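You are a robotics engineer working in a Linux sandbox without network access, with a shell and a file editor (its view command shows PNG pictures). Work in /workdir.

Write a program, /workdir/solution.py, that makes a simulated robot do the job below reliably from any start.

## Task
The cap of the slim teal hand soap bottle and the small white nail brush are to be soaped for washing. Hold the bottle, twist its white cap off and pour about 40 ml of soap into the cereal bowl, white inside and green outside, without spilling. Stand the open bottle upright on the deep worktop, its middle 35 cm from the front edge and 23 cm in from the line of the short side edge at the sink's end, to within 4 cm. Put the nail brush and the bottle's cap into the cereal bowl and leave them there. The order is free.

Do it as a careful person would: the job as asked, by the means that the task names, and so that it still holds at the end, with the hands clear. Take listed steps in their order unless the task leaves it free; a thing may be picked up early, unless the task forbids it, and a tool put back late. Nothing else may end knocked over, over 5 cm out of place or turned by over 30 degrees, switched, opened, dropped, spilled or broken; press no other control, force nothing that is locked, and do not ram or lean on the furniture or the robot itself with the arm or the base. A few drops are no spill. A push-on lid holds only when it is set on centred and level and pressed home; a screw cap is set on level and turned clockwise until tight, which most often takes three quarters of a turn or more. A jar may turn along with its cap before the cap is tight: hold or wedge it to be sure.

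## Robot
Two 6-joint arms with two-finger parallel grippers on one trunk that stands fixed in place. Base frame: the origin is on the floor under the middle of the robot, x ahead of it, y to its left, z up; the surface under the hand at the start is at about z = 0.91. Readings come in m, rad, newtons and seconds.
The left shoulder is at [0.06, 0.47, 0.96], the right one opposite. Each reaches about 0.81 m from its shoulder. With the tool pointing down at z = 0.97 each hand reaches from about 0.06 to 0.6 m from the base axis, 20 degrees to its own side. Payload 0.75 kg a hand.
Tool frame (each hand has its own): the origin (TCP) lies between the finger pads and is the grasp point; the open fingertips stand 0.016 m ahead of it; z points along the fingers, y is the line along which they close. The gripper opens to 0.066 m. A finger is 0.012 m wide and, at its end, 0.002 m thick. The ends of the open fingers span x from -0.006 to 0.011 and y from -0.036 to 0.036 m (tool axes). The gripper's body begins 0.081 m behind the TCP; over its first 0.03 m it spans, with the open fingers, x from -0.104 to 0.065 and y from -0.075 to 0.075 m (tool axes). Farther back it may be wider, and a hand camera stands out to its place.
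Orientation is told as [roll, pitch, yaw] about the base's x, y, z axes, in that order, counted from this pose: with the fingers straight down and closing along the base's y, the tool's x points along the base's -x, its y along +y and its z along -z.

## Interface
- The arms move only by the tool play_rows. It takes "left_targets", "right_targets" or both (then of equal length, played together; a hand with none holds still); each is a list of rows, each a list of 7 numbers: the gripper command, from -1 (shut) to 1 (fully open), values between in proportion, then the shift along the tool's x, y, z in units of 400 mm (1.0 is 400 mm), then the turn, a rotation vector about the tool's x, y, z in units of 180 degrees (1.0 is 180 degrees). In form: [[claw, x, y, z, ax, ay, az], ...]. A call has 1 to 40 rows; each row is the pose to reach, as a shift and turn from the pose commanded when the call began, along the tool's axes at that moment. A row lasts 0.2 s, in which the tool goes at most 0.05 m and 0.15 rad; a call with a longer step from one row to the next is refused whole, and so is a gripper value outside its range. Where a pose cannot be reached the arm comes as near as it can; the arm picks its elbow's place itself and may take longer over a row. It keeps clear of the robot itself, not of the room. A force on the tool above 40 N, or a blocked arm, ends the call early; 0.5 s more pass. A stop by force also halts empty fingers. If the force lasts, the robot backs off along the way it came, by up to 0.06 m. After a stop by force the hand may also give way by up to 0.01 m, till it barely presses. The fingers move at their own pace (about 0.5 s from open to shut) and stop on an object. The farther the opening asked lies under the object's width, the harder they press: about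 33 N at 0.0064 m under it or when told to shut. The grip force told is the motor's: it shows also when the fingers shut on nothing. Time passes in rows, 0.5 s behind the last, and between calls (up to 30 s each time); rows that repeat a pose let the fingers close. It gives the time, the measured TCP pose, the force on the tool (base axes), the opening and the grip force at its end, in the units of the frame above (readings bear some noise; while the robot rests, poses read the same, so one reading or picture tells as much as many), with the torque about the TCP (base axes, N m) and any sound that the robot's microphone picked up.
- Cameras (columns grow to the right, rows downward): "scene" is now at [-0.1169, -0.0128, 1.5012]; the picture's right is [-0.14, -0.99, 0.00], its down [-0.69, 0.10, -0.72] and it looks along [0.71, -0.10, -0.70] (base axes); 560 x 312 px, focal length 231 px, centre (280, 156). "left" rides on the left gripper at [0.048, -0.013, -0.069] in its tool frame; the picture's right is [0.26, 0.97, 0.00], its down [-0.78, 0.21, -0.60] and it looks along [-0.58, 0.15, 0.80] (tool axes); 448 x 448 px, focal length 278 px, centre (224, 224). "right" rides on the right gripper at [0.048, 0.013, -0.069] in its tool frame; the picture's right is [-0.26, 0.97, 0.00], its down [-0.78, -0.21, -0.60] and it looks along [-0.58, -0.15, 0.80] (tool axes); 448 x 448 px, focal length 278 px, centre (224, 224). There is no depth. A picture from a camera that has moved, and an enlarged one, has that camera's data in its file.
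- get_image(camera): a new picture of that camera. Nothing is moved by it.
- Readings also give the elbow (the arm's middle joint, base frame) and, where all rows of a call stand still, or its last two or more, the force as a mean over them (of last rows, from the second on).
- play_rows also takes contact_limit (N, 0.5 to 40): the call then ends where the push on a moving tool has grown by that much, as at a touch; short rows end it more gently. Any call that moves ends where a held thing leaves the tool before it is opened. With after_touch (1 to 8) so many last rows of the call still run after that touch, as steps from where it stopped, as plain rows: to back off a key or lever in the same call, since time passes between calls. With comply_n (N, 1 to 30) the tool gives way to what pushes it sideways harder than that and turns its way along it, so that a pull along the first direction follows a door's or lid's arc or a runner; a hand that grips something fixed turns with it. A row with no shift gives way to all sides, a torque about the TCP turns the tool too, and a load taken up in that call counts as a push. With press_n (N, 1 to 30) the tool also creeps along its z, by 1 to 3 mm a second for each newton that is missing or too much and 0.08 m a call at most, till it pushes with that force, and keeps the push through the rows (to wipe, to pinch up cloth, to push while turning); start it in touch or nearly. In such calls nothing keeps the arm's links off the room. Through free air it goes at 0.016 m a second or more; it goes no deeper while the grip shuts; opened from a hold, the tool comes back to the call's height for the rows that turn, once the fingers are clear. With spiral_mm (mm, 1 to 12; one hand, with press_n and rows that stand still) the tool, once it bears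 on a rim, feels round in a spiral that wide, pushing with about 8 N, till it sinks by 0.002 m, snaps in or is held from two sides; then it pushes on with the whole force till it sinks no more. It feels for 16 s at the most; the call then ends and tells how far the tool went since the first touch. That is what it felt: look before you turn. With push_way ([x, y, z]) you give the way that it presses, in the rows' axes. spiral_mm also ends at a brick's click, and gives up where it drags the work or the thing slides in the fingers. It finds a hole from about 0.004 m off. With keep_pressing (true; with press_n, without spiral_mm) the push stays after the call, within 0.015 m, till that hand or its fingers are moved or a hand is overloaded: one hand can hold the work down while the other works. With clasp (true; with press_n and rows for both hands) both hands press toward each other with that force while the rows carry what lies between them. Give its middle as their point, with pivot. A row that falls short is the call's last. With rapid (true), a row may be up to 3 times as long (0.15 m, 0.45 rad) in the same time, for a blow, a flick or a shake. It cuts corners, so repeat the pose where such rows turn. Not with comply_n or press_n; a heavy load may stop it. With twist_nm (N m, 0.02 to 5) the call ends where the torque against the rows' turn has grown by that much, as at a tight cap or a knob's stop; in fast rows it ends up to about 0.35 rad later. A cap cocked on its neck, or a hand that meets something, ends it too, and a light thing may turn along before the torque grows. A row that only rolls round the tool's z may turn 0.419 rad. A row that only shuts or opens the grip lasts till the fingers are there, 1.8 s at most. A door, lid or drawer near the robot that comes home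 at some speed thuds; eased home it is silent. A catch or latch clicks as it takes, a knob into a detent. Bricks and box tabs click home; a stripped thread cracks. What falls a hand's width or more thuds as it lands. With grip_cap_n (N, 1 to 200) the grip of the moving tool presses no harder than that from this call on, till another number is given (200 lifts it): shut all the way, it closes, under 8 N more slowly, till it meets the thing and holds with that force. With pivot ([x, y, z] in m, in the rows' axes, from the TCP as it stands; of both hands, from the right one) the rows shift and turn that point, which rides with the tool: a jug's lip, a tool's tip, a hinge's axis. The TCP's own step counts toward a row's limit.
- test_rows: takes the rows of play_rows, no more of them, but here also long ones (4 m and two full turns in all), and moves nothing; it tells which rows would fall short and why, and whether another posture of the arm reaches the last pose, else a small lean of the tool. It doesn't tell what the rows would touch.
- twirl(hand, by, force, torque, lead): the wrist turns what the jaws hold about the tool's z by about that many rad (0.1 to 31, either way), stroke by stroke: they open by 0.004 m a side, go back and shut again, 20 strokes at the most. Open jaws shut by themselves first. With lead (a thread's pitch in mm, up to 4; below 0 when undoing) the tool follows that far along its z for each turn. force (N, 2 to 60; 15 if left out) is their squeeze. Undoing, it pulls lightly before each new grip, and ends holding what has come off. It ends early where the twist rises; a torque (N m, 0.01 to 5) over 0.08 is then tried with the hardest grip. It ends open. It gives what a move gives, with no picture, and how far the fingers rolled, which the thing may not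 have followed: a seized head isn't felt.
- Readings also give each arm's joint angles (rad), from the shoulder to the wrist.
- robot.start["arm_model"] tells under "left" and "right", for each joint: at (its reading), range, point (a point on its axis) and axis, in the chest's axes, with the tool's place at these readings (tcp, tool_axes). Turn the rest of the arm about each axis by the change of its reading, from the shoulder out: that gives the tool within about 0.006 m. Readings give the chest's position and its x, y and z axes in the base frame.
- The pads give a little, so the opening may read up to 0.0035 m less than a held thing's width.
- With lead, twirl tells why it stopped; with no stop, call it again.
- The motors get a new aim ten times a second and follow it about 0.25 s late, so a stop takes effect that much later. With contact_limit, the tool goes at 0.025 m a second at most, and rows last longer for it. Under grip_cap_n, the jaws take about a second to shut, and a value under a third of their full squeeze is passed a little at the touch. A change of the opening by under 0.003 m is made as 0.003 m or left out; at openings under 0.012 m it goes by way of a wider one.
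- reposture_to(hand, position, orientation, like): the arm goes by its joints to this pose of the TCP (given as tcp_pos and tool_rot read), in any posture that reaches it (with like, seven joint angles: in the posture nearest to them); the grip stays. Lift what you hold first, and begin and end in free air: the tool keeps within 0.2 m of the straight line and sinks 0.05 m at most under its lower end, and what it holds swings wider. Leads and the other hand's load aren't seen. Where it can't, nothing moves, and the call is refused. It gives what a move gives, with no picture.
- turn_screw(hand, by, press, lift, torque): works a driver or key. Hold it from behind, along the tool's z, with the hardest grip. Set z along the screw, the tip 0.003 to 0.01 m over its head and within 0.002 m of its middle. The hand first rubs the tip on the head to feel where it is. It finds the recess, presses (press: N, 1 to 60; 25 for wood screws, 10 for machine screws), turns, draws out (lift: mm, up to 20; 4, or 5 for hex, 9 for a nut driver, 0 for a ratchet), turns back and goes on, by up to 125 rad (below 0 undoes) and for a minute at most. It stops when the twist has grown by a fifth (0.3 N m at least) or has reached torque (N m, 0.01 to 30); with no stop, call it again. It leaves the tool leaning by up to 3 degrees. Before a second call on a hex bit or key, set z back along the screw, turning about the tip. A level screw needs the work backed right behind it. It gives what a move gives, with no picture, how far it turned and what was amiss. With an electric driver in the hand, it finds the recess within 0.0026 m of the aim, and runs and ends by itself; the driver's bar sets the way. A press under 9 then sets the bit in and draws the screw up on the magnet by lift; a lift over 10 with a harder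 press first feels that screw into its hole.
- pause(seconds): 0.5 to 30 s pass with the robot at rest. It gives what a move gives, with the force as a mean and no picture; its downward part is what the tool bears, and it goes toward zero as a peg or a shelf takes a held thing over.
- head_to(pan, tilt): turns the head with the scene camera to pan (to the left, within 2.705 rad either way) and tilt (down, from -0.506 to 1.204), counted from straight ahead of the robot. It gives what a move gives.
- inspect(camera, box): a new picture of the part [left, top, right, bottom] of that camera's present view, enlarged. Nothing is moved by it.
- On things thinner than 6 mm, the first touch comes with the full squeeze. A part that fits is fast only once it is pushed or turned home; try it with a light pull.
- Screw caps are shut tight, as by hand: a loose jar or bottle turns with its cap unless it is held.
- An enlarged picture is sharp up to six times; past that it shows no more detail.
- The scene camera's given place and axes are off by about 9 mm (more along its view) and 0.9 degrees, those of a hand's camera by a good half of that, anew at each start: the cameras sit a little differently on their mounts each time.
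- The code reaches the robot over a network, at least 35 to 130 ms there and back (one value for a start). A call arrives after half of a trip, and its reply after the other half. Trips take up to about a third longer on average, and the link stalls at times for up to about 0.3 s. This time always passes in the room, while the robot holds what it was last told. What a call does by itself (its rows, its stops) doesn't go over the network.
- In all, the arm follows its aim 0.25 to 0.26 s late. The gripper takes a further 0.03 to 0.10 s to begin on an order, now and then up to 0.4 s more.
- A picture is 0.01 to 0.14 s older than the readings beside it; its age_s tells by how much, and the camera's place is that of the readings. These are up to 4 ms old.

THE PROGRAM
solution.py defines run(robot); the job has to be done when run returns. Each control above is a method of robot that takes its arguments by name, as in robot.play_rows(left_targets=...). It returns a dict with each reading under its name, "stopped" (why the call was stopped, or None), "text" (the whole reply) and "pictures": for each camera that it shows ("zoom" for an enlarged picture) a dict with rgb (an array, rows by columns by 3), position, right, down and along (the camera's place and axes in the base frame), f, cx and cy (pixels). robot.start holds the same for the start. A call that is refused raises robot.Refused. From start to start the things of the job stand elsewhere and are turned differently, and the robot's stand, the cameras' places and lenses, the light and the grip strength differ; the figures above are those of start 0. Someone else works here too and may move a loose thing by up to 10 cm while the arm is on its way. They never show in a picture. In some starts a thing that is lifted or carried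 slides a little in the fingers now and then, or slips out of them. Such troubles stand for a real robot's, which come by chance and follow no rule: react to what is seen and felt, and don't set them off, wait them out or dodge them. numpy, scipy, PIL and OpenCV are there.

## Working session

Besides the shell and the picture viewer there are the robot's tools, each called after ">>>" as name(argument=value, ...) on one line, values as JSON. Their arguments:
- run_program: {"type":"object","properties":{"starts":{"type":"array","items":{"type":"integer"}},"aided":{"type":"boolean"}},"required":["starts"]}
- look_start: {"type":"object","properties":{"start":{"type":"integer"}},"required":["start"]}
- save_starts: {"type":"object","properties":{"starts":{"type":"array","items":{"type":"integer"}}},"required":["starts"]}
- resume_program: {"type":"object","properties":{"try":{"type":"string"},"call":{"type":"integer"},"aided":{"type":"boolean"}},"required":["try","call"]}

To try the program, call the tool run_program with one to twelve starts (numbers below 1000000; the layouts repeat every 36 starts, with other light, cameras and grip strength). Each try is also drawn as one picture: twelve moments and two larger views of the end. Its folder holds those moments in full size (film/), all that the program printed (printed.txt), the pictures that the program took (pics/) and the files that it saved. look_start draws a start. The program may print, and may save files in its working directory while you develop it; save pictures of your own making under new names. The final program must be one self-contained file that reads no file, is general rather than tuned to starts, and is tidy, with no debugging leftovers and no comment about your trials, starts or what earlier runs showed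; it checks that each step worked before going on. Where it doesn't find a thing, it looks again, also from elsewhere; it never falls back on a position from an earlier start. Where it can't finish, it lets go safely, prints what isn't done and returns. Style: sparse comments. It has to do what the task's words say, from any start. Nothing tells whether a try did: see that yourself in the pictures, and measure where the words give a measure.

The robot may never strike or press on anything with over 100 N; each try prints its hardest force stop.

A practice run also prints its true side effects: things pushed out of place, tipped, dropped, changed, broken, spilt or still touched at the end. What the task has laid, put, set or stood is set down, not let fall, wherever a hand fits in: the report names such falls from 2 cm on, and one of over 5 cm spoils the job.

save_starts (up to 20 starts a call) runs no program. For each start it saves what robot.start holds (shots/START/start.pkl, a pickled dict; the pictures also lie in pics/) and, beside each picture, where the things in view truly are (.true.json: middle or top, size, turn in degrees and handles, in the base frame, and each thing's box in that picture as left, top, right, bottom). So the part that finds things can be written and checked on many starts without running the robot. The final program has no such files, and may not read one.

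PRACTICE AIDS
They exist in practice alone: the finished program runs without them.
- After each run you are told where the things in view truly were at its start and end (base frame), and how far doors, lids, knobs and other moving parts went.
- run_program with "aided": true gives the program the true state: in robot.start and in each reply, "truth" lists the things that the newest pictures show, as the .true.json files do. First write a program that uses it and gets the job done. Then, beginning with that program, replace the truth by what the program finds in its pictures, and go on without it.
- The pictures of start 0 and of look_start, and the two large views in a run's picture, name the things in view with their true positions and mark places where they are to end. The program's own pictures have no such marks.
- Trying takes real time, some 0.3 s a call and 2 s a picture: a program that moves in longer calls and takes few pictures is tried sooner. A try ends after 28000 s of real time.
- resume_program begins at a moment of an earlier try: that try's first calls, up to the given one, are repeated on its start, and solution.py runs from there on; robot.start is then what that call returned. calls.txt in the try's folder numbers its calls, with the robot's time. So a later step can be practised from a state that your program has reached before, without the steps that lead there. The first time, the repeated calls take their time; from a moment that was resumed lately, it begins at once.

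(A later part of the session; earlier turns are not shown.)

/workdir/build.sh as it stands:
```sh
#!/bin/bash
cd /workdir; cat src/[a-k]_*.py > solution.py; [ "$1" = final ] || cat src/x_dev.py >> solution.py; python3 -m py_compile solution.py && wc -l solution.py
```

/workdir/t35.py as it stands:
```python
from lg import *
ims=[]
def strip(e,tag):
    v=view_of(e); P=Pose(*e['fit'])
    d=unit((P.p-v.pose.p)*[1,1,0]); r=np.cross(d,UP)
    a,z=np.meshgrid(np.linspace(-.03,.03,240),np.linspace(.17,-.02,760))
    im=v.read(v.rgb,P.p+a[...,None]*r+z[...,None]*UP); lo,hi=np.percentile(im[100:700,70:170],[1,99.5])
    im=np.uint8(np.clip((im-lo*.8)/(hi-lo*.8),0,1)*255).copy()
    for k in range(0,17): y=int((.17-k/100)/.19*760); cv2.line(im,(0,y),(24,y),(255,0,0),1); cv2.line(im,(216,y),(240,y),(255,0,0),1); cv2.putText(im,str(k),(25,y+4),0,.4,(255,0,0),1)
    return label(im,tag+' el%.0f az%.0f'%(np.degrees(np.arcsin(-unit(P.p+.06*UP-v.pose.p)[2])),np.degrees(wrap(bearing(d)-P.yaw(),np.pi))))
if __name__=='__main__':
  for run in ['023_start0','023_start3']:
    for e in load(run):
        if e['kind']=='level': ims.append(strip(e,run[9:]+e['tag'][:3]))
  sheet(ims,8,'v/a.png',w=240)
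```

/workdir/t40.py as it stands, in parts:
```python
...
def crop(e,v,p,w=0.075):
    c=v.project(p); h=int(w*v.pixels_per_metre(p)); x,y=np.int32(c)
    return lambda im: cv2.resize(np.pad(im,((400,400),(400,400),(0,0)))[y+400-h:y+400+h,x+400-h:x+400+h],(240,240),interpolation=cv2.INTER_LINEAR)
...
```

```bash
cd /workdir; cat src/a_kin.py src/b_arm.py
```

```text
"""Uncaps the hand soap, pours 40 ml into the bowl, stands the bottle and lays cap and brush in the soap.

Lengths are in metres and angles in radians, in the robot's base frame unless told otherwise.
"""
import heapq
from collections import Counter, namedtuple
from itertools import product

import cv2
import numpy as np
from scipy import ndimage
from scipy.optimize import least_squares, minimize
from scipy.spatial.distance import cdist
from scipy.spatial.transform import Rotation

TABLE = 0.91
GOAL_FROM_CORNER = np.array([0.35, 0.23, 0.0])
DOSE_ML = 40.0

X, Y, UP = np.eye(3)
DEGREE = np.pi / 180
HANDS = ("left", "right")
OTHER = {"left": "right", "right": "left"}
SIDE = {"left": 1.0, "right": -1.0}


class Trouble(Exception):
    """A step didn't work and has to be thought over."""


# ---------------------------------------------------------------- geometry

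def unit(v):
    return np.asarray(v, float) / (np.linalg.norm(v) + 1e-12)


def span(a, b):
    """Level distance between two points."""
    return float(np.hypot(a[0] - b[0], a[1] - b[1]))


def turn_vector(v):
    v = np.array(v, float)
    return cv2.Rodrigues(v)[0] if v.ndim == 1 else Rotation.from_rotvec(v).as_matrix()


def turn(axis, angle):
    return turn_vector(np.multiply.outer(angle, axis))


def rot_vector(R):
    return Rotation.from_matrix(np.array(R)).as_rotvec()


def heading(angle):
    return np.array([np.cos(angle), np.sin(angle), 0.0])


def bearing(v):
    return float(np.arctan2(v[1], v[0]))


def wrap(angle, period=2 * np.pi):
    return (angle + period / 2) % period - period / 2


def ramp(x, low, high):
    return np.clip((x - low) / (high - low), 0, 1)


class Pose:
    """A place and axes, or an array of them."""

    def __init__(self, p, R=np.eye(3)):
        self.p, self.R = np.asarray(p, float), np.asarray(R, float)

    def __mul__(self, other):
        return Pose(self.p + (self.R @ other.p[..., None])[..., 0], self.R @ other.R)

    def __getitem__(self, k):
        return Pose(self.p[k], self.R[k])

    def inv(self):
        return Pose(-(self.p[..., None, :] @ self.R)[..., 0, :], np.swapaxes(self.R, -1, -2))

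    def apply(self, points):
        points = np.asarray(points, float)
        if points.ndim == 1:
            return self.p + self.R @ points
        return points @ np.swapaxes(self.R, -1, -2) + self.p[..., None, :]

    def shifted(self, d):
        return Pose(self.p + d, self.R)

    def backed(self, d):
        return self.shifted(-d * self.R[..., 2])

    def turned(self, R, about):
        return Pose(about + R @ (self.p - about), R @ self.R)

    def yaw(self):
        return bearing(self.R[:, 0])


def standing(x, y, yaw=0.0, lift=0.0):
    x, y, yaw, lift = np.broadcast_arrays(x, y, yaw, lift)
    return Pose(np.stack([x, y, TABLE + lift], -1), turn(UP, yaw))


def choices(*ranges):
    """Every combination of the ranges, as one array for each."""
    return np.array(list(product(*ranges))).T


def through(poses, step=0.02, angle=0.08, pivot=np.zeros(3)):
    """Even steps from the first pose through the others, with the pivot going straight."""
    places, axes = [poses[0].p[None]], [poses[0].R[None]]
    for a, b in zip(poses, poses[1:]):
        w = rot_vector(b.R @ a.R.T)
        n = int(np.ceil(max(np.linalg.norm(b.p - a.p) / step, np.linalg.norm(w) / angle, 1e-6)))
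        share = np.arange(1, n + 1)[:, None] / n
        R = turn_vector(share * w) @ a.R
        places.append((1 - share) * a.apply(pivot) + share * b.apply(pivot) - R @ pivot)
        axes.append(R)
    return Pose(np.vstack(places), np.vstack(axes))


# ---------------------------------------------------------------- arm kinematics

TOOL_DOWN = np.diag([-1.0, 1.0, -1.0])
SHOULDER = {h: np.array([0.06, 0.47 * SIDE[h], 0.96]) for h in HANDS}
UPPER_ARM, FOREARM, ELBOW_OFFSET = 0.3059, 0.30, 0.1961
WRIST = np.array([0.0, 0.0, -0.1998])
JOINT_LOW = np.array([-3.054, -1.815, 0.035, -3.054, -1.833, -3.054])
JOINT_HIGH = np.array([3.054, 1.222, 3.107, 3.054, 2.199, 3.054])
FULL_OPENING = 0.066


def tool_axes(yaw, pitch):
    """Fingers pointing along yaw and pitch below level, closing level."""
    return turn(UP, yaw) @ turn(Y, pitch - np.pi / 2) @ TOOL_DOWN


def arm_points(hand, q):
    """Elbow, wrist and tool pose for six joint angles (or an array of such)."""
    s, q = -SIDE[hand], np.moveaxis(np.asarray(q, float), -1, 0)
    waist = turn(UP, s * q[0])
    elbow = SHOULDER[hand] + (waist @ turn(Y, q[1] + ELBOW_OFFSET))[..., 2] * UPPER_ARM
    fore = waist @ turn(Y, q[1] + q[2])
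    wrist = elbow + fore[..., 2] * FOREARM
    R = fore @ turn(UP, s * q[3]) @ turn(Y, q[4]) @ turn(UP, s * q[5])
    return elbow, wrist, Pose(wrist - R @ WRIST, R)


def tool_at(hand, q):
    return arm_points(hand, q)[2]


def solve_arm(hand, pose, bend):
    """Joint angles for poses, with the wrist bent the way of bend's sign; beyond reach the elbow is straight."""
    s, way = -SIDE[hand], 1.0 if bend > 0 else -1.0
    w = np.moveaxis(pose.apply(WRIST) - SHOULDER[hand], -1, 0)
    d = np.linalg.norm(w, axis=0)
    yaw, lean = np.arctan2(w[1], w[0]), np.arctan2(np.hypot(w[0], w[1]), w[2])
    upper = lean - np.arccos(np.clip((UPPER_ARM ** 2 + d * d - FOREARM ** 2) / (2 * UPPER_ARM * d), -1, 1))
    fore = lean + np.arccos(np.clip((FOREARM ** 2 + d * d - UPPER_ARM ** 2) / (2 * FOREARM * d), -1, 1))
    M = turn(Y, -fore) @ turn(UP, -yaw) @ pose.R
    return np.stack([s * yaw, upper - ELBOW_OFFSET, fore - upper + ELBOW_OFFSET,
                     s * np.arctan2(way * M[..., 1, 2], way * M[..., 0, 2]),
                     way * np.arccos(np.clip(M[..., 2, 2], -1, 1)),
                     s * np.arctan2(way * M[..., 2, 1], -way * M[..., 2, 0])], -1)


def joint_margin(q):
    """How far joint angles keep from their stops, a stretched elbow and a straight wrist."""
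    stops = np.minimum(q - JOINT_LOW, JOINT_HIGH - q).min(-1)
    return np.minimum(stops, np.minimum(q[..., 2] - ELBOW_OFFSET - 0.1, np.abs(q[..., 4]) - 0.05))


def track(hand, poses, bend, margin=0.1):
    """Joint angles along an array of poses; None where the arm can't follow them smoothly."""
    q = solve_arm(hand, poses, bend)
    if joint_margin(q).min() < margin or (len(q) > 1 and np.abs(np.diff(q, axis=0)).max() > 0.45):
        return None
    return q


def joint_line(a, b, step):
    """Joint angles from a to b, easing in and out and skipping the wrist's straight position."""
    t = np.linspace(0, 1, int(np.max(np.abs(b - a) * [1, 1, 1, 0.6, 0.6, 0.6]) / step) + 3)[:, None]
    q = a + (b - a) * (0.3 * t + 0.7 * t * t * (3 - 2 * t))
    q[1:, 4] = np.copysign(np.maximum(np.abs(q[1:, 4]), 0.18), q[1:, 4])
    return q


# ---------------------------------------------------------------- moving

JOINT_FRICTION = np.array([0.003, 0.0145, 0.0075, 0.004, 0.004, 0.004])


def joint_sag(q):
    return np.array([0, 0.012 + 0.018 * np.sin(q[1] + ELBOW_OFFSET), 0.012, 0, 0.001, 0])


class Arm:
    """One arm: where it is, where it is meant to be, and the lead that its soft joints need."""

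    def __init__(self, hand, state):
        self.hand, self.state = hand, state
        self.zero = np.zeros(6)
        self.grip = 1.0
        self.way_out = []
        self.resume_from_reading()

    def resume_from_reading(self):
        self.command, self.aim = self.reading(), self.joints()
        self.lean, self.trim = np.zeros(6), np.zeros(6)
        self.in_step = False

    def reading(self):
        R = Rotation.from_euler("xyz", self.state[self.hand + "_tool_rot"]).as_matrix()
        return Pose(self.state[self.hand + "_tcp_pos"], R @ TOOL_DOWN)

    def joints(self):
        return np.delete(np.array(self.state[self.hand + "_joint angles"], float), 2) + self.zero

    def error(self):
        """Takes poses as the motors read them to where they truly are."""
        q = self.joints()
        return tool_at(self.hand, q) * tool_at(self.hand, q - self.zero).inv()

    def pose(self):
        return self.error() * self.reading()

    def aimed(self):
        return tool_at(self.hand, self.aim)

    def width(self):
        return self.state[self.hand + "_width"]

    def opening(self):
        return (self.grip + 1) / 2 * FULL_OPENING

    def led(self, q):
        motor = q - self.zero - joint_sag(q) + JOINT_FRICTION * self.lean + self.trim
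        return tool_at(self.hand, np.clip(motor, JOINT_LOW + 0.005, JOINT_HIGH - 0.005))

    def commands(self, joint_path):
        out = [self.command]
        for q in joint_path:
            self.lean = np.clip(self.lean + (q - self.aim) / 0.002, -1, 1)
            self.trim *= np.exp(-np.abs(q - self.aim) / 0.3)
            self.aim = np.array(q)
            out.append(self.led(q))
        return through(out, 0.048, 0.144)[1:]

    def rows(self, poses):
        steps = self.command.inv() * poses
        return np.column_stack([np.full(len(steps.p), self.grip), steps.p / 0.4, rot_vector(steps.R) / np.pi]).tolist()


class Body:
    """The robot's controls, in true base coordinates."""

    def __init__(self, robot):
        self.robot = robot
        self.state = dict(robot.start)
        self.arms = {h: Arm(h, self.state) for h in HANDS}

    def call(self, control, **arguments):
        try:
            reply = getattr(self.robot, control)(**arguments)
        except self.robot.Refused as refusal:
            raise Trouble(f"{control} was refused: {refusal}") from refusal
        self.state.update(reply)
        return reply

    def check(self, hand, reply):
        why = reply["stopped"] or ("out of reach" if "out of reach" in reply["text"] else None)
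        if why:
            self.arms[hand].resume_from_reading()
            raise Trouble(f"the {hand} arm stopped short ({why})")

    def play(self, hand, joint_path, restarts=3):
        """With the elbow nearly straight, friction alone can read as a force that stops the arm."""
        arm = self.arms[hand]
        poses = arm.commands(joint_path)
        for i in range(0, len(poses.p), 40):
            part = poses[i:i + 40]
            reply = self.call("play_rows", **{hand + "_targets": arm.rows(part)})
            if restarts and "force" in (reply["stopped"] or "") and arm.joints()[2] - ELBOW_OFFSET < 0.7:
                rest = joint_path[np.argmin(np.abs(joint_path - arm.joints()).max(1)):]
                arm.resume_from_reading()
                self.reposture(hand, rest[0])
                return self.play(hand, rest, restarts - 1)
            self.check(hand, reply)
            arm.command = part[-1]

    def move(self, hand, *poses, step=0.012, angle=0.08, pivot=np.zeros(3)):
        arm = self.arms[hand]
        path = track(hand, through([arm.aimed(), *poses], step, angle, pivot), arm.aim[4], 0.0)
        if path is None:
            raise Trouble(f"the {hand} arm can't follow its path")
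        self.play(hand, path[1:])

    def reposture(self, hand, q):
        """Goes joint by joint, which also brings the commanded pose in step with the robot's."""
        arm = self.arms[hand]
        arm.lean, arm.trim = ramp(q - arm.aim, -0.01, 0.01) * 2 - 1, np.zeros(6)
        pose = arm.led(q)
        reply = self.call("reposture_to", hand=hand, position=pose.p.tolist(),
                          orientation=Rotation.from_matrix(pose.R @ TOOL_DOWN).as_euler("xyz").tolist(),
                          like=np.insert(q - arm.zero, 2, 0.0).tolist())
        arm.command, arm.aim, arm.in_step = pose, np.array(q), True
        self.check(hand, reply)

    def follow(self, hand, path):
        """Goes through postures; rows can't take the wrist through its straight position, reposture can."""
        arm = self.arms[hand]
        for part in np.split(path, np.flatnonzero(np.diff(np.sign(path[:, 4]))) + 1):
            if not arm.in_step or arm.aim[4] * part[0, 4] < 0:
                self.reposture(hand, part[0])
            self.play(hand, part)

    def settle(self, hand, tolerance=0.0015, tries=3):
        """Takes up what lag is left, joint by joint."""
        arm = self.arms[hand]
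        for _ in range(tries):
            now, goal = arm.pose(), arm.aimed()
            if np.linalg.norm(goal.p - now.p) < tolerance and np.linalg.norm(rot_vector(goal.R @ now.R.T)) < 0.012:
                return
            lag = wrap(arm.aim - solve_arm(hand, now, arm.aim[4]))
            lag[np.abs(lag) < 0.0012] = 0
            arm.trim = np.clip(arm.trim + lag * np.where(lag * arm.lean > 0, 0.9, 0.5), -0.04, 0.04)
            arm.lean = np.where(lag == 0, arm.lean, np.sign(lag))
            self.play(hand, [arm.aim])

    def hold_still(self, hand):
        """Takes off the lead for friction, so that a jolt doesn't make the arm creep on."""
        self.arms[hand].lean = np.zeros(6)
        self.play(hand, [self.arms[hand].aim])

    def set_grip(self, hand, width):
        arm = self.arms[hand]
        arm.grip = float(np.clip(2 * width / FULL_OPENING - 1, -1, 1))
        for _ in range(3):
            if not self.call("play_rows", **{hand + "_targets": [[arm.grip, 0, 0, 0, 0, 0, 0]] * 2})["stopped"]:
                return arm.width()
            arm.resume_from_reading()
            self.reposture(hand, arm.joints())
        raise Trouble(f"the {hand} hand's fingers are held up")
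```

```bash
cd /workdir; ./build.sh final; python3 /tmp/u.py; cp solution.py old/final038.py
```

```text
2122 solution.py
unused arg marked view
unused arg marked pose
longest 120
2101 print(f"Trouble in {words}: {trouble}")
2118 print("Not done:", words)
```

>>> run_program(starts=[120,121,122,123,124,125,126,127,128,129,130,131], aided=false)

```text
start 120: the program ran to its end; ended at 413 s after 312 calls; force stops 0; side effects: none; picture: runs/038_start120/film.png
truly, at the start (base frame, m): hand soap bottle middle [0.58, 0.022, 0.991], turned -59.0 degrees; cereal bowl middle [0.429, -0.114, 0.944], turned -39.0 degrees; deep worktop top [0.69, 0.37, 0.91], turned -90.0 degrees; nail brush middle [0.417, 0.167, 0.929], turned -120.0 degrees; lid middle [0.58, 0.022, 1.068], turned -59.0 degrees; scrubbing brush middle [0.42, 0.393, 0.952], turned -90.0 degrees; cucumber end middle [0.625, 0.185, 0.933], turned -90.0 degrees
truly, at the end (base frame, m): hand soap bottle middle [0.651, -0.048, 0.991], turned 61.0 degrees; cereal bowl middle [0.429, -0.114, 0.944], turned -39.0 degrees; deep worktop top [0.69, 0.37, 0.91], turned -90.0 degrees; nail brush middle [0.436, -0.101, 0.945], turned -32.0 degrees; mug middle [0.42, 0.532, 0.957], turned -90.0 degrees; scrubbing brush middle [0.42, 0.393, 0.952], turned -90.0 degrees; mug middle [0.42, 0.682, 0.957], turned -90.0 degrees; potato middle [0.635, 0.285, 0.939], turned -70.0 degrees; side plate middle [0.663, 0.54, 0.92], turned -90.0 degrees
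truly, parts that move: cutlery drawer slides from 0 (shut) to 420 (open) mm: 0 at the start, 0 to 0 on the way, 0 at the end; kettle lid turns from 0 (shut) to 82 (open) degrees: -0 at the start, -0 to -0 on the way, -0 at the end

start 121: the program ran to its end; ended at 331 s after 268 calls; force stops 0; side effects: none; picture: runs/038_start121/film.png
truly, at the start (base frame, m): hand soap bottle middle [0.6, -0.079, 0.991], turned -84.0 degrees; cereal bowl middle [0.429, -0.211, 0.944], turned 31.0 degrees; deep worktop top [0.69, 0.32, 0.91], turned -90.0 degrees; nail brush middle [0.477, 0.035, 0.929], turned 88.0 degrees; lid middle [0.6, -0.079, 1.068], turned -84.0 degrees; mug middle [0.42, 0.482, 0.957], turned -90.0 degrees; scrubbing brush middle [0.42, 0.343, 0.952], turned -90.0 degrees; mug middle [0.42, 0.632, 0.957], turned -90.0 degrees; tumbler middle [0.42, 0.8, 0.956], turned -90.0 degrees; side plate middle [0.663, 0.49, 0.92], turned -90.0 degrees
truly, at the end (base frame, m): hand soap bottle middle [0.646, -0.1, 0.991], turned -117.0 degrees; cereal bowl middle [0.429, -0.211, 0.944], turned 31.0 degrees; deep worktop top [0.69, 0.32, 0.91], turned -90.0 degrees; nail brush middle [0.435, -0.204, 0.946], turned -173.0 degrees; lid middle [0.451, -0.23, 0.931], turned -79.0 degrees; mug middle [0.42, 0.482, 0.957], turned -90.0 degrees; scrubbing brush middle [0.42, 0.343, 0.952], turned -90.0 degrees; mug middle [0.42, 0.632, 0.957], turned -90.0 degrees; tumbler middle [0.42, 0.8, 0.956], turned -90.0 degrees; side plate middle [0.663, 0.49, 0.92], turned -90.0 degrees
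truly, parts that move: wide utensil drawer slides from 0 (shut) to 420 (open) mm: 0 at the start, 0 to 0 on the way, 0 at the end; cutlery drawer slides from 0 (shut) to 420 (open) mm: 0 at the start, 0 to 0 on the way, 0 at the end; kettle lid turns from 0 (shut) to 82 (open) degrees: -0 at the start, -0 to -0 on the way, -0 at the end; kettle switch turns from 0 (shut) to 14 (open) degrees: 0 at the start, 0 to 0 on the way, 0 at the end

start 122: the program ran to its end; ended at 359 s after 271 calls; force stops 0; side effects: none; picture: runs/038_start122/film.png
truly, at the start (base frame, m): hand soap bottle middle [0.563, 0.072, 0.991], turned 8.0 degrees; cereal bowl middle [0.372, -0.108, 0.944], turned -83.0 degrees; deep worktop top [0.69, 0.47, 0.91], turned -90.0 degrees; nail brush middle [0.615, 0.127, 0.929], turned 173.0 degrees; lid middle [0.563, 0.072, 1.068], turned 7.0 degrees; scrubbing brush middle [0.42, 0.493, 0.952], turned -90.0 degrees; cucumber end middle [0.625, 0.285, 0.933], turned -90.0 degrees; carrot top middle [0.65, 0.24, 0.933], turned -90.0 degrees
truly, at the end (base frame, m): hand soap bottle middle [0.648, 0.047, 0.991], turned -14.0 degrees; cereal bowl middle [0.372, -0.108, 0.944], turned -83.0 degrees; deep worktop top [0.69, 0.47, 0.91], turned -90.0 degrees; nail brush middle [0.361, -0.123, 0.94], turned 141.0 degrees; lid middle [0.384, -0.102, 0.925], turned 15.0 degrees; scrubbing brush middle [0.42, 0.493, 0.952], turned -90.0 degrees; mug middle [0.42, 0.632, 0.957], turned -90.0 degrees; mug middle [0.42, 0.782, 0.957], turned -90.0 degrees; potato middle [0.635, 0.385, 0.939], turned -70.0 degrees; cucumber end middle [0.625, 0.285, 0.933], turned -90.0 degrees; spoon middle [0.655, 0.497,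 0.919], turned -10.0 degrees
truly, parts that move: cutlery drawer slides from 0 (shut) to 420 (open) mm: 0 at the start, 0 to 0 on the way, 0 at the end; kettle lid turns from 0 (shut) to 82 (open) degrees: -0 at the start, -0 to -0 on the way, -0 at the end

start 123: the program ran to its end; ended at 317 s after 263 calls; force stops 0; side effects: none; picture: runs/038_start123/film.png
truly, at the start (base frame, m): hand soap bottle middle [0.53, -0.08, 0.991], turned 0.0 degrees; cereal bowl middle [0.457, -0.245, 0.944], turned 143.0 degrees; deep worktop top [0.64, 0.32, 0.91], turned -90.0 degrees; nail brush middle [0.394, -0.028, 0.929], turned 54.0 degrees; lid middle [0.53, -0.08, 1.068], turned 0.0 degrees; mug middle [0.37, 0.482, 0.957], turned -90.0 degrees; scrubbing brush middle [0.37, 0.343, 0.952], turned -90.0 degrees; mug middle [0.37, 0.632, 0.957], turned -90.0 degrees; side plate middle [0.613, 0.49, 0.92], turned -90.0 degrees; tumbler middle [0.37, 0.8, 0.956], turned -90.0 degrees; potato middle [0.585, 0.235, 0.939], turned -70.0 degrees; spoon middle [0.605, 0.347, 0.919], turned -10.0 degrees; wide utensil drawer middle [0.465, 0.568, 0.756], slid to 0.0 (shut 0.0, open 0.42)
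truly, at the end (base frame, m): hand soap bottle middle [0.603, -0.098, 0.991], turned -13.0 degrees; cereal bowl middle [0.457, -0.245, 0.944], turned 143.0 degrees; deep worktop top [0.64, 0.32, 0.91], turned -90.0 degrees; nail brush middle [0.438, -0.235, 0.94], turned 67.0 degrees; lid middle [0.467, -0.245, 0.925], turned -16.0 degrees; mug middle [0.37, 0.482, 0.957], turned -90.0 degrees; scrubbing brush middle [0.37, 0.343, 0.952], turned -90.0 degrees; mug middle [0.37, 0.632, 0.957], turned -90.0 degrees; side plate middle [0.613, 0.49, 0.92], turned -90.0 degrees; tumbler middle [0.37, 0.8, 0.956], turned -90.0 degrees; potato middle [0.585, 0.235, 0.939], turned -70.0 degrees; spoon middle [0.605, 0.347, 0.919], turned -10.0 degrees; wide utensil drawer middle [0.465, 0.568, 0.756], slid to 0.0 (shut 0.0, open 0.42)
truly, parts that move: wide utensil drawer slides from 0 (shut) to 420 (open) mm: 0 at the start, 0 to 0 on the way, 0 at the end; soap pump slides from 0 (shut) to 13 (open) mm: -0 at the start, -0 to -0 on the way, -0 at the end; kettle lid turns from 0 (shut) to 82 (open) degrees: -0 at the start, -0 to -0 on the way, -0 at the end; cutlery drawer slides from 0 (shut) to 420 (open) mm: 0 at the start, 0 to 0 on the way, 0 at the end

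start 124: the program ran to its end; ended at 417 s after 352 calls; force stops 0; side effects: none; picture: runs/038_start124/film.png
truly, at the start (base frame, m): hand soap bottle middle [0.59, -0.04, 0.991], turned -136.0 degrees; cereal bowl middle [0.421, -0.136, 0.944], turned -135.0 degrees; deep worktop top [0.69, 0.37, 0.91], turned -90.0 degrees; nail brush middle [0.375, 0.149, 0.929], turned -167.0 degrees; lid middle [0.59, -0.04, 1.068], turned -136.0 degrees; mug middle [0.42, 0.532, 0.957], turned -90.0 degrees; scrubbing brush middle [0.42, 0.393, 0.952], turned -90.0 degrees; mug middle [0.42, 0.682, 0.957], turned -90.0 degrees; potato middle [0.635, 0.285, 0.939], turned -70.0 degrees; side plate middle [0.663, 0.54, 0.92], turned -90.0 degrees
truly, at the end (base frame, m): hand soap bottle middle [0.66, -0.048, 0.991], turned -121.0 degrees; cereal bowl middle [0.421, -0.136, 0.944], turned -135.0 degrees; deep worktop top [0.69, 0.37, 0.91], turned -90.0 degrees; nail brush middle [0.437, -0.141, 0.937], turned 73.0 degrees; mug middle [0.42, 0.532, 0.957], turned -90.0 degrees; scrubbing brush middle [0.42, 0.393, 0.952], turned -90.0 degrees; mug middle [0.42, 0.682, 0.957], turned -90.0 degrees; side plate middle [0.663, 0.54, 0.92], turned -90.0 degrees; potato middle [0.635, 0.285, 0.939], turned -70.0 degrees; tumbler middle [0.42, 0.85, 0.956], turned -90.0 degrees
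truly, parts that move: cutlery drawer slides from 0 (shut) to 420 (open) mm: 0 at the start, 0 to 0 on the way, 0 at the end; kettle lid turns from 0 (shut) to 82 (open) degrees: -0 at the start, -0 to -0 on the way, -0 at the end; towel drawer slides from 0 (shut) to 420 (open) mm: 0 at the start, 0 to 0 on the way, 0 at the end

start 125: the program ran to its end; ended at 403 s after 328 calls; force stops 0; side effects: none; picture: runs/038_start125/film.png
truly, at the start (base frame, m): hand soap bottle middle [0.559, -0.084, 0.991], turned 173.0 degrees; cereal bowl middle [0.384, -0.129, 0.944], turned 18.0 degrees; deep worktop top [0.64, 0.32, 0.91], turned -90.0 degrees; nail brush middle [0.398, 0.104, 0.929], turned 4.0 degrees; lid middle [0.559, -0.084, 1.068], turned 173.0 degrees; mug middle [0.37, 0.482, 0.957], turned -90.0 degrees; scrubbing brush middle [0.37, 0.343, 0.952], turned -90.0 degrees; mug middle [0.37, 0.632, 0.957], turned -90.0 degrees; side plate middle [0.613, 0.49, 0.92], turned -90.0 degrees; tumbler middle [0.37, 0.8, 0.956], turned -90.0 degrees; potato middle [0.585, 0.235, 0.939], turned -70.0 degrees; spoon middle [0.605, 0.347, 0.919], turned -10.0 degrees
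truly, at the end (base frame, m): hand soap bottle middle [0.608, -0.1, 0.991], turned -100.0 degrees; cereal bowl middle [0.384, -0.129, 0.944], turned 18.0 degrees; deep worktop top [0.64, 0.32, 0.91], turned -90.0 degrees; nail brush middle [0.379, -0.124, 0.948], turned 152.0 degrees; mug middle [0.37, 0.482, 0.957], turned -90.0 degrees; scrubbing brush middle [0.37, 0.343, 0.952], turned -90.0 degrees; mug middle [0.37, 0.632, 0.957], turned -90.0 degrees; side plate middle [0.613, 0.49, 0.92], turned -90.0 degrees; tumbler middle [0.37, 0.8, 0.956], turned -90.0 degrees; potato middle [0.585, 0.235, 0.939], turned -70.0 degrees; spoon middle [0.605, 0.347, 0.919], turned -10.0 degrees; wide utensil drawer middle [0.465, 0.568, 0.756], slid to 0.0 (shut 0.0, open 0.42)
truly, parts that move: wide utensil drawer slides from 0 (shut) to 420 (open) mm: 0 at the start, 0 to 0 on the way, 0 at the end; soap pump slides from 0 (shut) to 13 (open) mm: -0 at the start, -0 to -0 on the way, -0 at the end; kettle lid turns from 0 (shut) to 82 (open) degrees: -0 at the start, -0 to -0 on the way, -0 at the end; cutlery drawer slides from 0 (shut) to 420 (open) mm: 0 at the start, 0 to 0 on the way, 0 at the end; towel drawer slides from 0 (shut) to 420 (open) mm: 0 at the start, 0 to 0 on the way, 0 at the end
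Trouble in putting the nail brush in the bowl: the nail brush has been moved

start 126: the program ran to its end; ended at 347 s after 272 calls; force stops 0; side effects: none; picture: runs/038_start126/film.png
truly, at the start (base frame, m): hand soap bottle middle [0.515, 0.067, 0.991], turned 91.0 degrees; cereal bowl middle [0.412, -0.153, 0.944], turned -102.0 degrees; deep worktop top [0.64, 0.42, 0.91], turned -90.0 degrees; nail brush middle [0.478, 0.175, 0.929], turned 51.0 degrees; lid middle [0.515, 0.067, 1.068], turned 91.0 degrees; cucumber end middle [0.575, 0.235, 0.933], turned -90.0 degrees; scrubbing brush middle [0.37, 0.443, 0.952], turned -90.0 degrees; carrot top middle [0.6, 0.19, 0.933], turned -90.0 degrees
truly, at the end (base frame, m): hand soap bottle middle [0.613, 0.0, 0.991], turned 172.0 degrees; cereal bowl middle [0.412, -0.153, 0.944], turned -102.0 degrees; deep worktop top [0.64, 0.42, 0.91], turned -90.0 degrees; nail brush middle [0.425, -0.149, 0.945], turned -74.0 degrees; lid middle [0.392, -0.152, 0.925], turned 47.0 degrees; scrubbing brush middle [0.37, 0.443, 0.952], turned -90.0 degrees; mug middle [0.37, 0.582, 0.957], turned -90.0 degrees; mug middle [0.37, 0.732, 0.957], turned -90.0 degrees; potato middle [0.585, 0.335, 0.939], turned -70.0 degrees; side plate middle [0.613, 0.59, 0.92], turned -90.0 degrees; spoon middle [0.605, 0.447, 0.919], turned -10.0 degrees; cucumber end middle [0.575, 0.235, 0.933], turned -90.0 degrees; potato middle [0.66, 0.315, 0.939], turned -20.0 degrees; plastic board middle [0.63, 0.26, 0.915], turned -90.0 degrees
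truly, parts that move: cutlery drawer slides from 0 (shut) to 420 (open) mm: 0 at the start, 0 to 0 on the way, 0 at the end; kettle lid turns from 0 (shut) to 82 (open) degrees: -0 at the start, -0 to -0 on the way, -0 at the end; towel drawer slides from 0 (shut) to 420 (open) mm: 0 at the start, 0 to 0 on the way, 0 at the end

start 127: the program ran to its end; ended at 402 s after 305 calls; force stops 0; side effects: none; picture: runs/038_start127/film.png
truly, at the start (base frame, m): hand soap bottle middle [0.532, 0.068, 0.991], turned -37.0 degrees; cereal bowl middle [0.446, -0.144, 0.944], turned -121.0 degrees; deep worktop top [0.64, 0.42, 0.91], turned -90.0 degrees; nail brush middle [0.417, 0.212, 0.929], turned 138.0 degrees; lid middle [0.532, 0.068, 1.068], turned -37.0 degrees; scrubbing brush middle [0.37, 0.443, 0.952], turned -90.0 degrees; mug middle [0.37, 0.582, 0.957], turned -90.0 degrees; mug middle [0.37, 0.732, 0.957], turned -90.0 degrees; potato middle [0.585, 0.335, 0.939], turned -70.0 degrees; side plate middle [0.613, 0.59, 0.92], turned -90.0 degrees; spoon middle [0.605, 0.447, 0.919], turned -10.0 degrees; cucumber end middle [0.575, 0.235, 0.933], turned -90.0 degrees; potato middle [0.66, 0.315, 0.939], turned -20.0 degrees
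truly, at the end (base frame, m): hand soap bottle middle [0.601, 0.003, 0.991], turned -15.0 degrees; cereal bowl middle [0.446, -0.144, 0.944], turned -121.0 degrees; deep worktop top [0.64, 0.42, 0.91], turned -90.0 degrees; nail brush middle [0.452, -0.133, 0.952], turned -112.0 degrees; scrubbing brush middle [0.37, 0.443, 0.952], turned -90.0 degrees; mug middle [0.37, 0.582, 0.957], turned -90.0 degrees; mug middle [0.37, 0.732, 0.957], turned -90.0 degrees; potato middle [0.585, 0.335, 0.939], turned -70.0 degrees; side plate middle [0.613, 0.59, 0.92], turned -90.0 degrees; spoon middle [0.605, 0.447, 0.919], turned -10.0 degrees; cucumber end middle [0.575, 0.235, 0.933], turned -90.0 degrees; potato middle [0.66, 0.315, 0.939], turned -20.0 degrees
truly, parts that move: cutlery drawer slides from 0 (shut) to 420 (open) mm: 0 at the start, 0 to 0 on the way, 0 at the end; kettle lid turns from 0 (shut) to 82 (open) degrees: -0 at the start, -0 to -0 on the way, -0 at the end; towel drawer slides from 0 (shut) to 420 (open) mm: 0 at the start, 0 to 0 on the way, 0 at the end
Trouble in pouring the soap: the bottle has slid in the fingers

start 128: the program ran to its end; ended at 373 s after 289 calls; force stops 0; side effects: none; picture: runs/038_start128/film.png
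truly, at the start (base frame, m): hand soap bottle middle [0.553, -0.069, 0.991], turned 42.0 degrees; cereal bowl middle [0.343, -0.162, 0.944], turned 174.0 degrees; deep worktop top [0.64, 0.42, 0.91], turned -90.0 degrees; nail brush middle [0.378, 0.243, 0.929], turned 12.0 degrees; lid middle [0.553, -0.069, 1.068], turned 42.0 degrees; scrubbing brush middle [0.37, 0.443, 0.952], turned -90.0 degrees; mug middle [0.37, 0.582, 0.957], turned -90.0 degrees; mug middle [0.37, 0.732, 0.957], turned -90.0 degrees; potato middle [0.585, 0.335, 0.939], turned -70.0 degrees; side plate middle [0.613, 0.59, 0.92], turned -90.0 degrees; spoon middle [0.605, 0.447, 0.919], turned -10.0 degrees; cucumber end middle [0.575, 0.235, 0.933], turned -90.0 degrees; potato middle [0.66, 0.315, 0.939], turned -20.0 degrees
truly, at the end (base frame, m): hand soap bottle middle [0.608, 0.0, 0.991], turned 60.0 degrees; cereal bowl middle [0.343, -0.162, 0.944], turned 174.0 degrees; deep worktop top [0.64, 0.42, 0.91], turned -90.0 degrees; nail brush middle [0.343, -0.155, 0.949], turned -22.0 degrees; scrubbing brush middle [0.37, 0.443, 0.952], turned -90.0 degrees; mug middle [0.37, 0.582, 0.957], turned -90.0 degrees; mug middle [0.37, 0.732, 0.957], turned -90.0 degrees; potato middle [0.585, 0.335, 0.939], turned -70.0 degrees; side plate middle [0.613, 0.59, 0.92], turned -90.0 degrees; spoon middle [0.605, 0.447, 0.919], turned -10.0 degrees; cucumber end middle [0.575, 0.235, 0.933], turned -90.0 degrees; potato middle [0.66, 0.315, 0.939], turned -20.0 degrees
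truly, parts that move: kettle lid turns from 0 (shut) to 82 (open) degrees: -0 at the start, -0 to -0 on the way, -0 at the end; cutlery drawer slides from 0 (shut) to 420 (open) mm: 0 at the start, 0 to 0 on the way, 0 at the end; towel drawer slides from 0 (shut) to 420 (open) mm: 0 at the start, 0 to 0 on the way, 0 at the end

start 129: the program ran to its end; ended at 387 s after 294 calls; force stops 0; side effects: none; picture: runs/038_start129/film.png
truly, at the start (base frame, m): hand soap bottle middle [0.539, 0.174, 0.991], turned -163.0 degrees; cereal bowl middle [0.383, 0.091, 0.944], turned 71.0 degrees; deep worktop top [0.64, 0.62, 0.91], turned -90.0 degrees; nail brush middle [0.495, 0.249, 0.929], turned -145.0 degrees; lid middle [0.539, 0.174, 1.068], turned -163.0 degrees; carrot top middle [0.6, 0.39, 0.933], turned -90.0 degrees
truly, at the end (base frame, m): hand soap bottle middle [0.597, 0.199, 0.991], turned 138.0 degrees; cereal bowl middle [0.383, 0.091, 0.944], turned 71.0 degrees; deep worktop top [0.64, 0.62, 0.91], turned -90.0 degrees; nail brush middle [0.383, 0.091, 0.94], turned -23.0 degrees; lid middle [0.406, 0.112, 0.931], turned 71.0 degrees; scrubbing brush middle [0.37, 0.643, 0.952], turned -90.0 degrees; cucumber end middle [0.575, 0.435, 0.933], turned -90.0 degrees; potato middle [0.585, 0.535, 0.939], turned -70.0 degrees; carrot top middle [0.6, 0.39, 0.933], turned -90.0 degrees; mug middle [0.37, 0.782, 0.957], turned -90.0 degrees; plastic board middle [0.63, 0.46, 0.915], turned -90.0 degrees; squeezed lime half middle [0.65, 0.425, 0.932], turned -90.0 degrees; potato middle [0.66, 0.515, 0.939], turned -20.0 degrees; spoon middle [0.605, 0.647, 0.919], turned -10.0 degrees
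truly, parts that move: cutlery drawer slides from 0 (shut) to 420 (open) mm: 0 at the start, 0 to 0 on the way, 0 at the end; kettle lid turns from 0 (shut) to 82 (open) degrees: -0 at the start, -0 to -0 on the way, -0 at the end

start 130: the program ran to its end; ended at 336 s after 264 calls; force stops 0; side effects: none; picture: runs/038_start130/film.png
truly, at the start (base frame, m): hand soap bottle middle [0.517, -0.078, 0.991], turned -94.0 degrees; cereal bowl middle [0.363, -0.198, 0.944], turned 20.0 degrees; deep worktop top [0.64, 0.32, 0.91], turned -90.0 degrees; nail brush middle [0.414, 0.055, 0.929], turned 58.0 degrees; lid middle [0.517, -0.078, 1.068], turned -94.0 degrees; mug middle [0.37, 0.482, 0.957], turned -90.0 degrees; scrubbing brush middle [0.37, 0.343, 0.952], turned -90.0 degrees; mug middle [0.37, 0.632, 0.957], turned -90.0 degrees; side plate middle [0.613, 0.49, 0.92], turned -90.0 degrees; tumbler middle [0.37, 0.8, 0.956], turned -90.0 degrees; potato middle [0.585, 0.235, 0.939], turned -70.0 degrees; spoon middle [0.605, 0.347, 0.919], turned -10.0 degrees; wide utensil drawer middle [0.465, 0.568, 0.756], slid to 0.0 (shut 0.0, open 0.42)
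truly, at the end (base frame, m): hand soap bottle middle [0.606, -0.098, 0.991], turned -107.0 degrees; cereal bowl middle [0.363, -0.198, 0.944], turned 20.0 degrees; deep worktop top [0.64, 0.32, 0.91], turned -90.0 degrees; nail brush middle [0.362, -0.197, 0.941], turned 121.0 degrees; lid middle [0.342, -0.222, 0.931], turned 174.0 degrees; mug middle [0.37, 0.482, 0.957], turned -90.0 degrees; scrubbing brush middle [0.37, 0.343, 0.952], turned -90.0 degrees; mug middle [0.37, 0.632, 0.957], turned -90.0 degrees; side plate middle [0.613, 0.49, 0.92], turned -90.0 degrees; tumbler middle [0.37, 0.8, 0.956], turned -90.0 degrees; potato middle [0.585, 0.235, 0.939], turned -70.0 degrees; spoon middle [0.605, 0.347, 0.919], turned -10.0 degrees; wide utensil drawer middle [0.465, 0.568, 0.756], slid to 0.0 (shut 0.0, open 0.42)
truly, parts that move: wide utensil drawer slides from 0 (shut) to 420 (open) mm: 0 at the start, 0 to 0 on the way, 0 at the end; soap pump slides from 0 (shut) to 13 (open) mm: -0 at the start, -0 to -0 on the way, -0 at the end; kettle lid turns from 0 (shut) to 82 (open) degrees: -0 at the start, -0 to -0 on the way, -0 at the end; cutlery drawer slides from 0 (shut) to 420 (open) mm: 0 at the start, 0 to 0 on the way, 0 at the end
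Trouble in pouring the soap: the bottle has slid in the fingers

start 131: the program ran to its end; ended at 352 s after 268 calls; force stops 0; side effects: none; picture: runs/038_start131/film.png
truly, at the start (base frame, m): hand soap bottle middle [0.515, 0.11, 0.991], turned -73.0 degrees; cereal bowl middle [0.522, -0.062, 0.944], turned 9.0 degrees; deep worktop top [0.64, 0.52, 0.91], turned -90.0 degrees; nail brush middle [0.366, 0.309, 0.929], turned -1.0 degrees; lid middle [0.515, 0.11, 1.068], turned -73.0 degrees; cucumber end middle [0.575, 0.335, 0.933], turned -90.0 degrees; carrot top middle [0.6, 0.29, 0.933], turned -90.0 degrees; scrubbing brush middle [0.37, 0.543, 0.952], turned -90.0 degrees; potato middle [0.585, 0.435, 0.939], turned -70.0 degrees
truly, at the end (base frame, m): hand soap bottle middle [0.605, 0.099, 0.991], turned -14.0 degrees; cereal bowl middle [0.522, -0.062, 0.944], turned 9.0 degrees; deep worktop top [0.64, 0.52, 0.91], turned -90.0 degrees; nail brush middle [0.527, -0.08, 0.944], turned -169.0 degrees; lid middle [0.539, -0.049, 0.925], turned -103.0 degrees; scrubbing brush middle [0.37, 0.543, 0.952], turned -90.0 degrees; mug middle [0.37, 0.682, 0.957], turned -90.0 degrees; potato middle [0.585, 0.435, 0.939], turned -70.0 degrees; cucumber end middle [0.575, 0.335, 0.933], turned -90.0 degrees; carrot top middle [0.6, 0.29, 0.933], turned -90.0 degrees; spoon middle [0.605, 0.547, 0.919], turned -10.0 degrees; plastic board middle [0.63, 0.36, 0.915], turned -90.0 degrees; potato middle [0.66, 0.415, 0.939], turned -20.0 degrees; squeezed lime half middle [0.65, 0.325, 0.932], turned -90.0 degrees; side plate middle [0.613, 0.69, 0.92], turned -90.0 degrees
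truly, parts that move: cutlery drawer slides from 0 (shut) to 420 (open) mm: 0 at the start, 0 to 0 on the way, 0 at the end; kettle lid turns from 0 (shut) to 82 (open) degrees: -0 at the start, -0 to -0 on the way, -0 at the end; towel drawer slides from 0 (shut) to 420 (open) mm: 0 at the start, 0 to 0 on the way, 0 at the end
```

```bash
cd /workdir; ls runs/038_start120 runs/038_start120/film; ls runs/038_start120/pics | wc -l; ls runs/038_start120/pics | tail -30 | tr '\n' ' '; cat t36.py; cat t46.py; cat runs/038_start120/printed.txt; ls -t t*.py | head -8; ls /tmp/*.py
```

```text
runs/038_start120:
calls.txt
film
film.png
pics
printed.txt
solution.py

runs/038_start120/film:
00_0s.png
01_19s.png
02_45s.png
03_65s.png
04_90s.png
05_113s.png
06_146s.png
07_181s.png
08_231s.png
09_276s.png
10_346s.png
11_413s.png
262
319_zoom.json 319_zoom.png 320_zoom.json 320_zoom.png 321_right.json 321_right.png 322_right.json 322_right.png 328_zoom.json 328_zoom.png 329_zoom.json 329_zoom.png 330_right.json 330_right.png 331_right.json 331_right.png 340_right.json 340_right.png 346_right.json 346_right.png 347_zoom.json 347_zoom.png 348_zoom.json 348_zoom.png 350_zoom.json 350_zoom.png 351_zoom.json 351_zoom.png 352_zoom.json 352_zoom.png from t35 import *
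ims=[]
for run in sys.argv[1:]:
    for e in load(run):
        if e['kind']=='level': ims.append(strip(e,run[9:]+e['tag'][:3]))
sheet(ims,8,'v/a.png',w=240)
from lg import *
ims=[]
for arg in sys.argv[1:]:
  run,ns=arg.split(':'); ns=[int(x) for x in ns.split(',')]; L=load(run)
  for n in ns:
    e=[e for e in L if e['n']==n and 'fit' in e and e['kind']!='held'][-1]
    v=view_of(e); t=thing_of(e); T=true_pose(e,t); im=e['rgb'].copy()
    draw(im,v,t.parts_at(Pose(*e['fit'])),(255,0,0))
    if T: draw(im,v,t.parts_at(T),(0,255,0))
    ims+=[label(im,'%s %d %s'%(run[4:],e['n'],e['kind'])),grey(t.evidence(v)*.8*v.clear+.2*v.clear)]
sheet(ims,4,'v/a.png',w=420)
t60.py
t58.py
t59.py
t57.py
t56.py
t55.py
t54.py
t53.py
/tmp/e.py
/tmp/u.py
```

View /workdir/runs/038_start120/film.png

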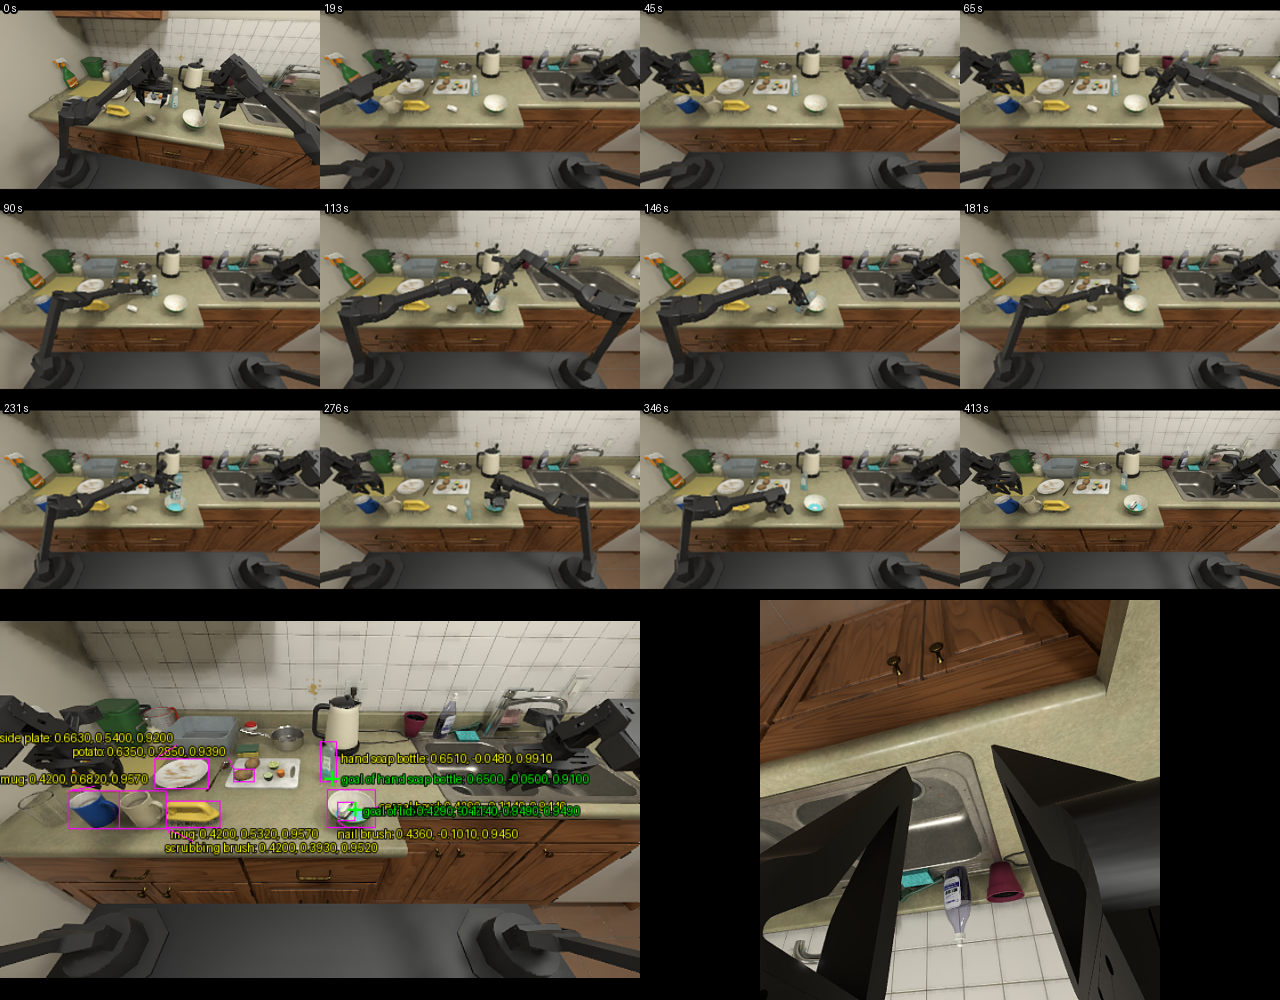

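```bash
cd /workdir; export OMP_NUM_THREADS=1; cat > fin.py <<'EOF'
"""End pictures of the bowl and ml from the gauge pictures, for runs of the final build."""
import sys,glob,json,re,os
from PIL import Image, ImageDraw
import numpy as np
ims=[]
for run in sorted(glob.glob('runs/%s_*'%sys.argv[1])):
    hand=sorted(glob.glob(run+'/pics/*_right.png')+glob.glob(run+'/pics/*_left.png'))[-1]
    n=int(os.path.basename(hand)[:3])
    zs=[z for z in sorted(glob.glob(run+'/pics/*_zoom.png')) if int(os.path.basename(z)[:3])>n]
    def teal(z):
        a=np.asarray(Image.open(z).convert('RGB')).astype(int); h,w,_=a.shape; a=a[h//3:2*h//3,w//3:2*w//3]
        return ((a.min(2)>120)).mean()
    z=max(zs,key=teal); a=Image.open(z).convert('RGB'); w,h=a.size; s=min(w,h)*.3
    pair=Image.new('RGB',(420,210)); pair.paste(Image.open(hand).convert('RGB').resize((210,210)),(0,0)); pair.paste(a.crop((w/2-s,h/2-s,w/2+s,h/2+s)).resize((210,210)),(210,0))
    ImageDraw.Draw(pair).text((3,3),run[-3:],fill=(255,0,0)); ims.append(pair)
S=Image.new('RGB',(1260,210*((len(ims)+2)//3)))
for k,i in enumerate(ims): S.paste(i,(k%3*420,k//3*210))
S.save('v/a.png')
EOF
python3 fin.py 038; cat t35.py; grep -n "def soap_in_bowl" -A45 src/f_find.py; cat runs/038_start120/pics/352_zoom.json
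```

```text
from lg import *
ims=[]
def strip(e,tag):
    v=view_of(e); P=Pose(*e['fit'])
    d=unit((P.p-v.pose.p)*[1,1,0]); r=np.cross(d,UP)
    a,z=np.meshgrid(np.linspace(-.03,.03,240),np.linspace(.17,-.02,760))
    im=v.read(v.rgb,P.p+a[...,None]*r+z[...,None]*UP); lo,hi=np.percentile(im[100:700,70:170],[1,99.5])
    im=np.uint8(np.clip((im-lo*.8)/(hi-lo*.8),0,1)*255).copy()
    for k in range(0,17): y=int((.17-k/100)/.19*760); cv2.line(im,(0,y),(24,y),(255,0,0),1); cv2.line(im,(216,y),(240,y),(255,0,0),1); cv2.putText(im,str(k),(25,y+4),0,.4,(255,0,0),1)
    return label(im,tag+' el%.0f az%.0f'%(np.degrees(np.arcsin(-unit(P.p+.06*UP-v.pose.p)[2])),np.degrees(wrap(bearing(d)-P.yaw(),np.pi))))
if __name__=='__main__':
  for run in ['023_start0','023_start3']:
    for e in load(run):
        if e['kind']=='level': ims.append(strip(e,run[9:]+e['tag'][:3]))
  sheet(ims,8,'v/a.png',w=240)
107:def soap_in_bowl(view, bowl, hidden):
108-    """Millilitres by how far the puddle climbs the bowl's wall; None where too little of it shows."""
109-    opening = cv2.erode(view.mask([bowl.apply(RIM)]), np.ones((5, 5))) > 0
110-    clear = np.float32(opening & ~hidden) * view.clear
111-    floor = bowl.apply(np.vstack([ring(r, r, 0.011, n=int(r * 2000)) for r in np.arange(1, 11) * 0.003]))
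112-    floor = floor[view.read(clear, floor) > 0.9]
113-    if len(floor) < 50:
114-        return None
115-    soap = ramp(-view.red / max(np.percentile(view.read(-view.red, floor), 70), 0.45), 0.3, 0.7)
116-    covered = float(view.read(soap, floor).mean())
117-    if covered < 0.85:
118-        return 15.0 * covered
119-    ml = np.arange(13.5, 100)
120-    levels = zip(np.interp(ml, WALL_ML, WALL_RADIUS), np.interp(ml, WALL_ML, WALL_HEIGHT))
121-    wall = bowl.apply(np.vstack([ring(r, r, z, n=48) for r, z in levels]))
122-    seen = view.read(clear, wall).reshape(len(ml), -1).min(0) > 0.9
123-    climbed = view.read(soap, wall).reshape(len(ml), -1).sum(0)[seen]
124-    return 13.0 + float(np.median(climbed)) if len(climbed) > 5 else None
125-
126-
127-def lies_in_soap(view, bowl, thing):
128-    """Whether something of the thing's size breaks the puddle's surface near where it was let go."""
129-    soap = (view.teal > 0.5) & (view.mask([bowl.apply(RIM)]) > 0)
130-    if not soap.any():
131-        return False
132-    puddle = cv2.fillConvexPoly(np.zeros_like(view.teal), cv2.convexHull(cv2.findNonZero(np.uint8(soap))), 1.0)
133-    middle, reach = thing.sunk_at.apply(thing.middle), thing.radius + 0.02
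134-    points = grid(middle - reach, middle + reach, 0.002) + 0.02 * UP
135-    return view.read(puddle * view.clear * ~soap, points).sum() * 0.002 ** 2 > 0.4 * thing.footprint
136-
137-
138-class Eyes:
139-    """The three cameras, with their mounting errors taken out."""
140-
141-    def __init__(self, body):
142-        self.body = body
143-        self.mount = {camera: Pose(np.zeros(3)) for camera in ("scene", *HANDS)}
144-        self.tint, self.whole = {}, None
145-
146-    def raw(self, camera):
147-        return View(self.body.call("get_image", camera=camera)["pictures"][camera])
148-
149-    def placed(self, camera, view):
150-        view.pose, view.close = view.pose * self.mount[camera], camera in HANDS
151-        if view.close:
152-            view.pose = self.body.arms[camera].error() * view.pose
{"position": [-0.1147, -0.0001, 1.5032], "right": [-0.0004, -1.0, 0.0], "down": [-0.6813, 0.0003, -0.732], "along": [0.732, -0.0003, -0.6813], "f": 1175.0, "cx": 240.2, "cy": 364.4, "age_s": 0.038}
```

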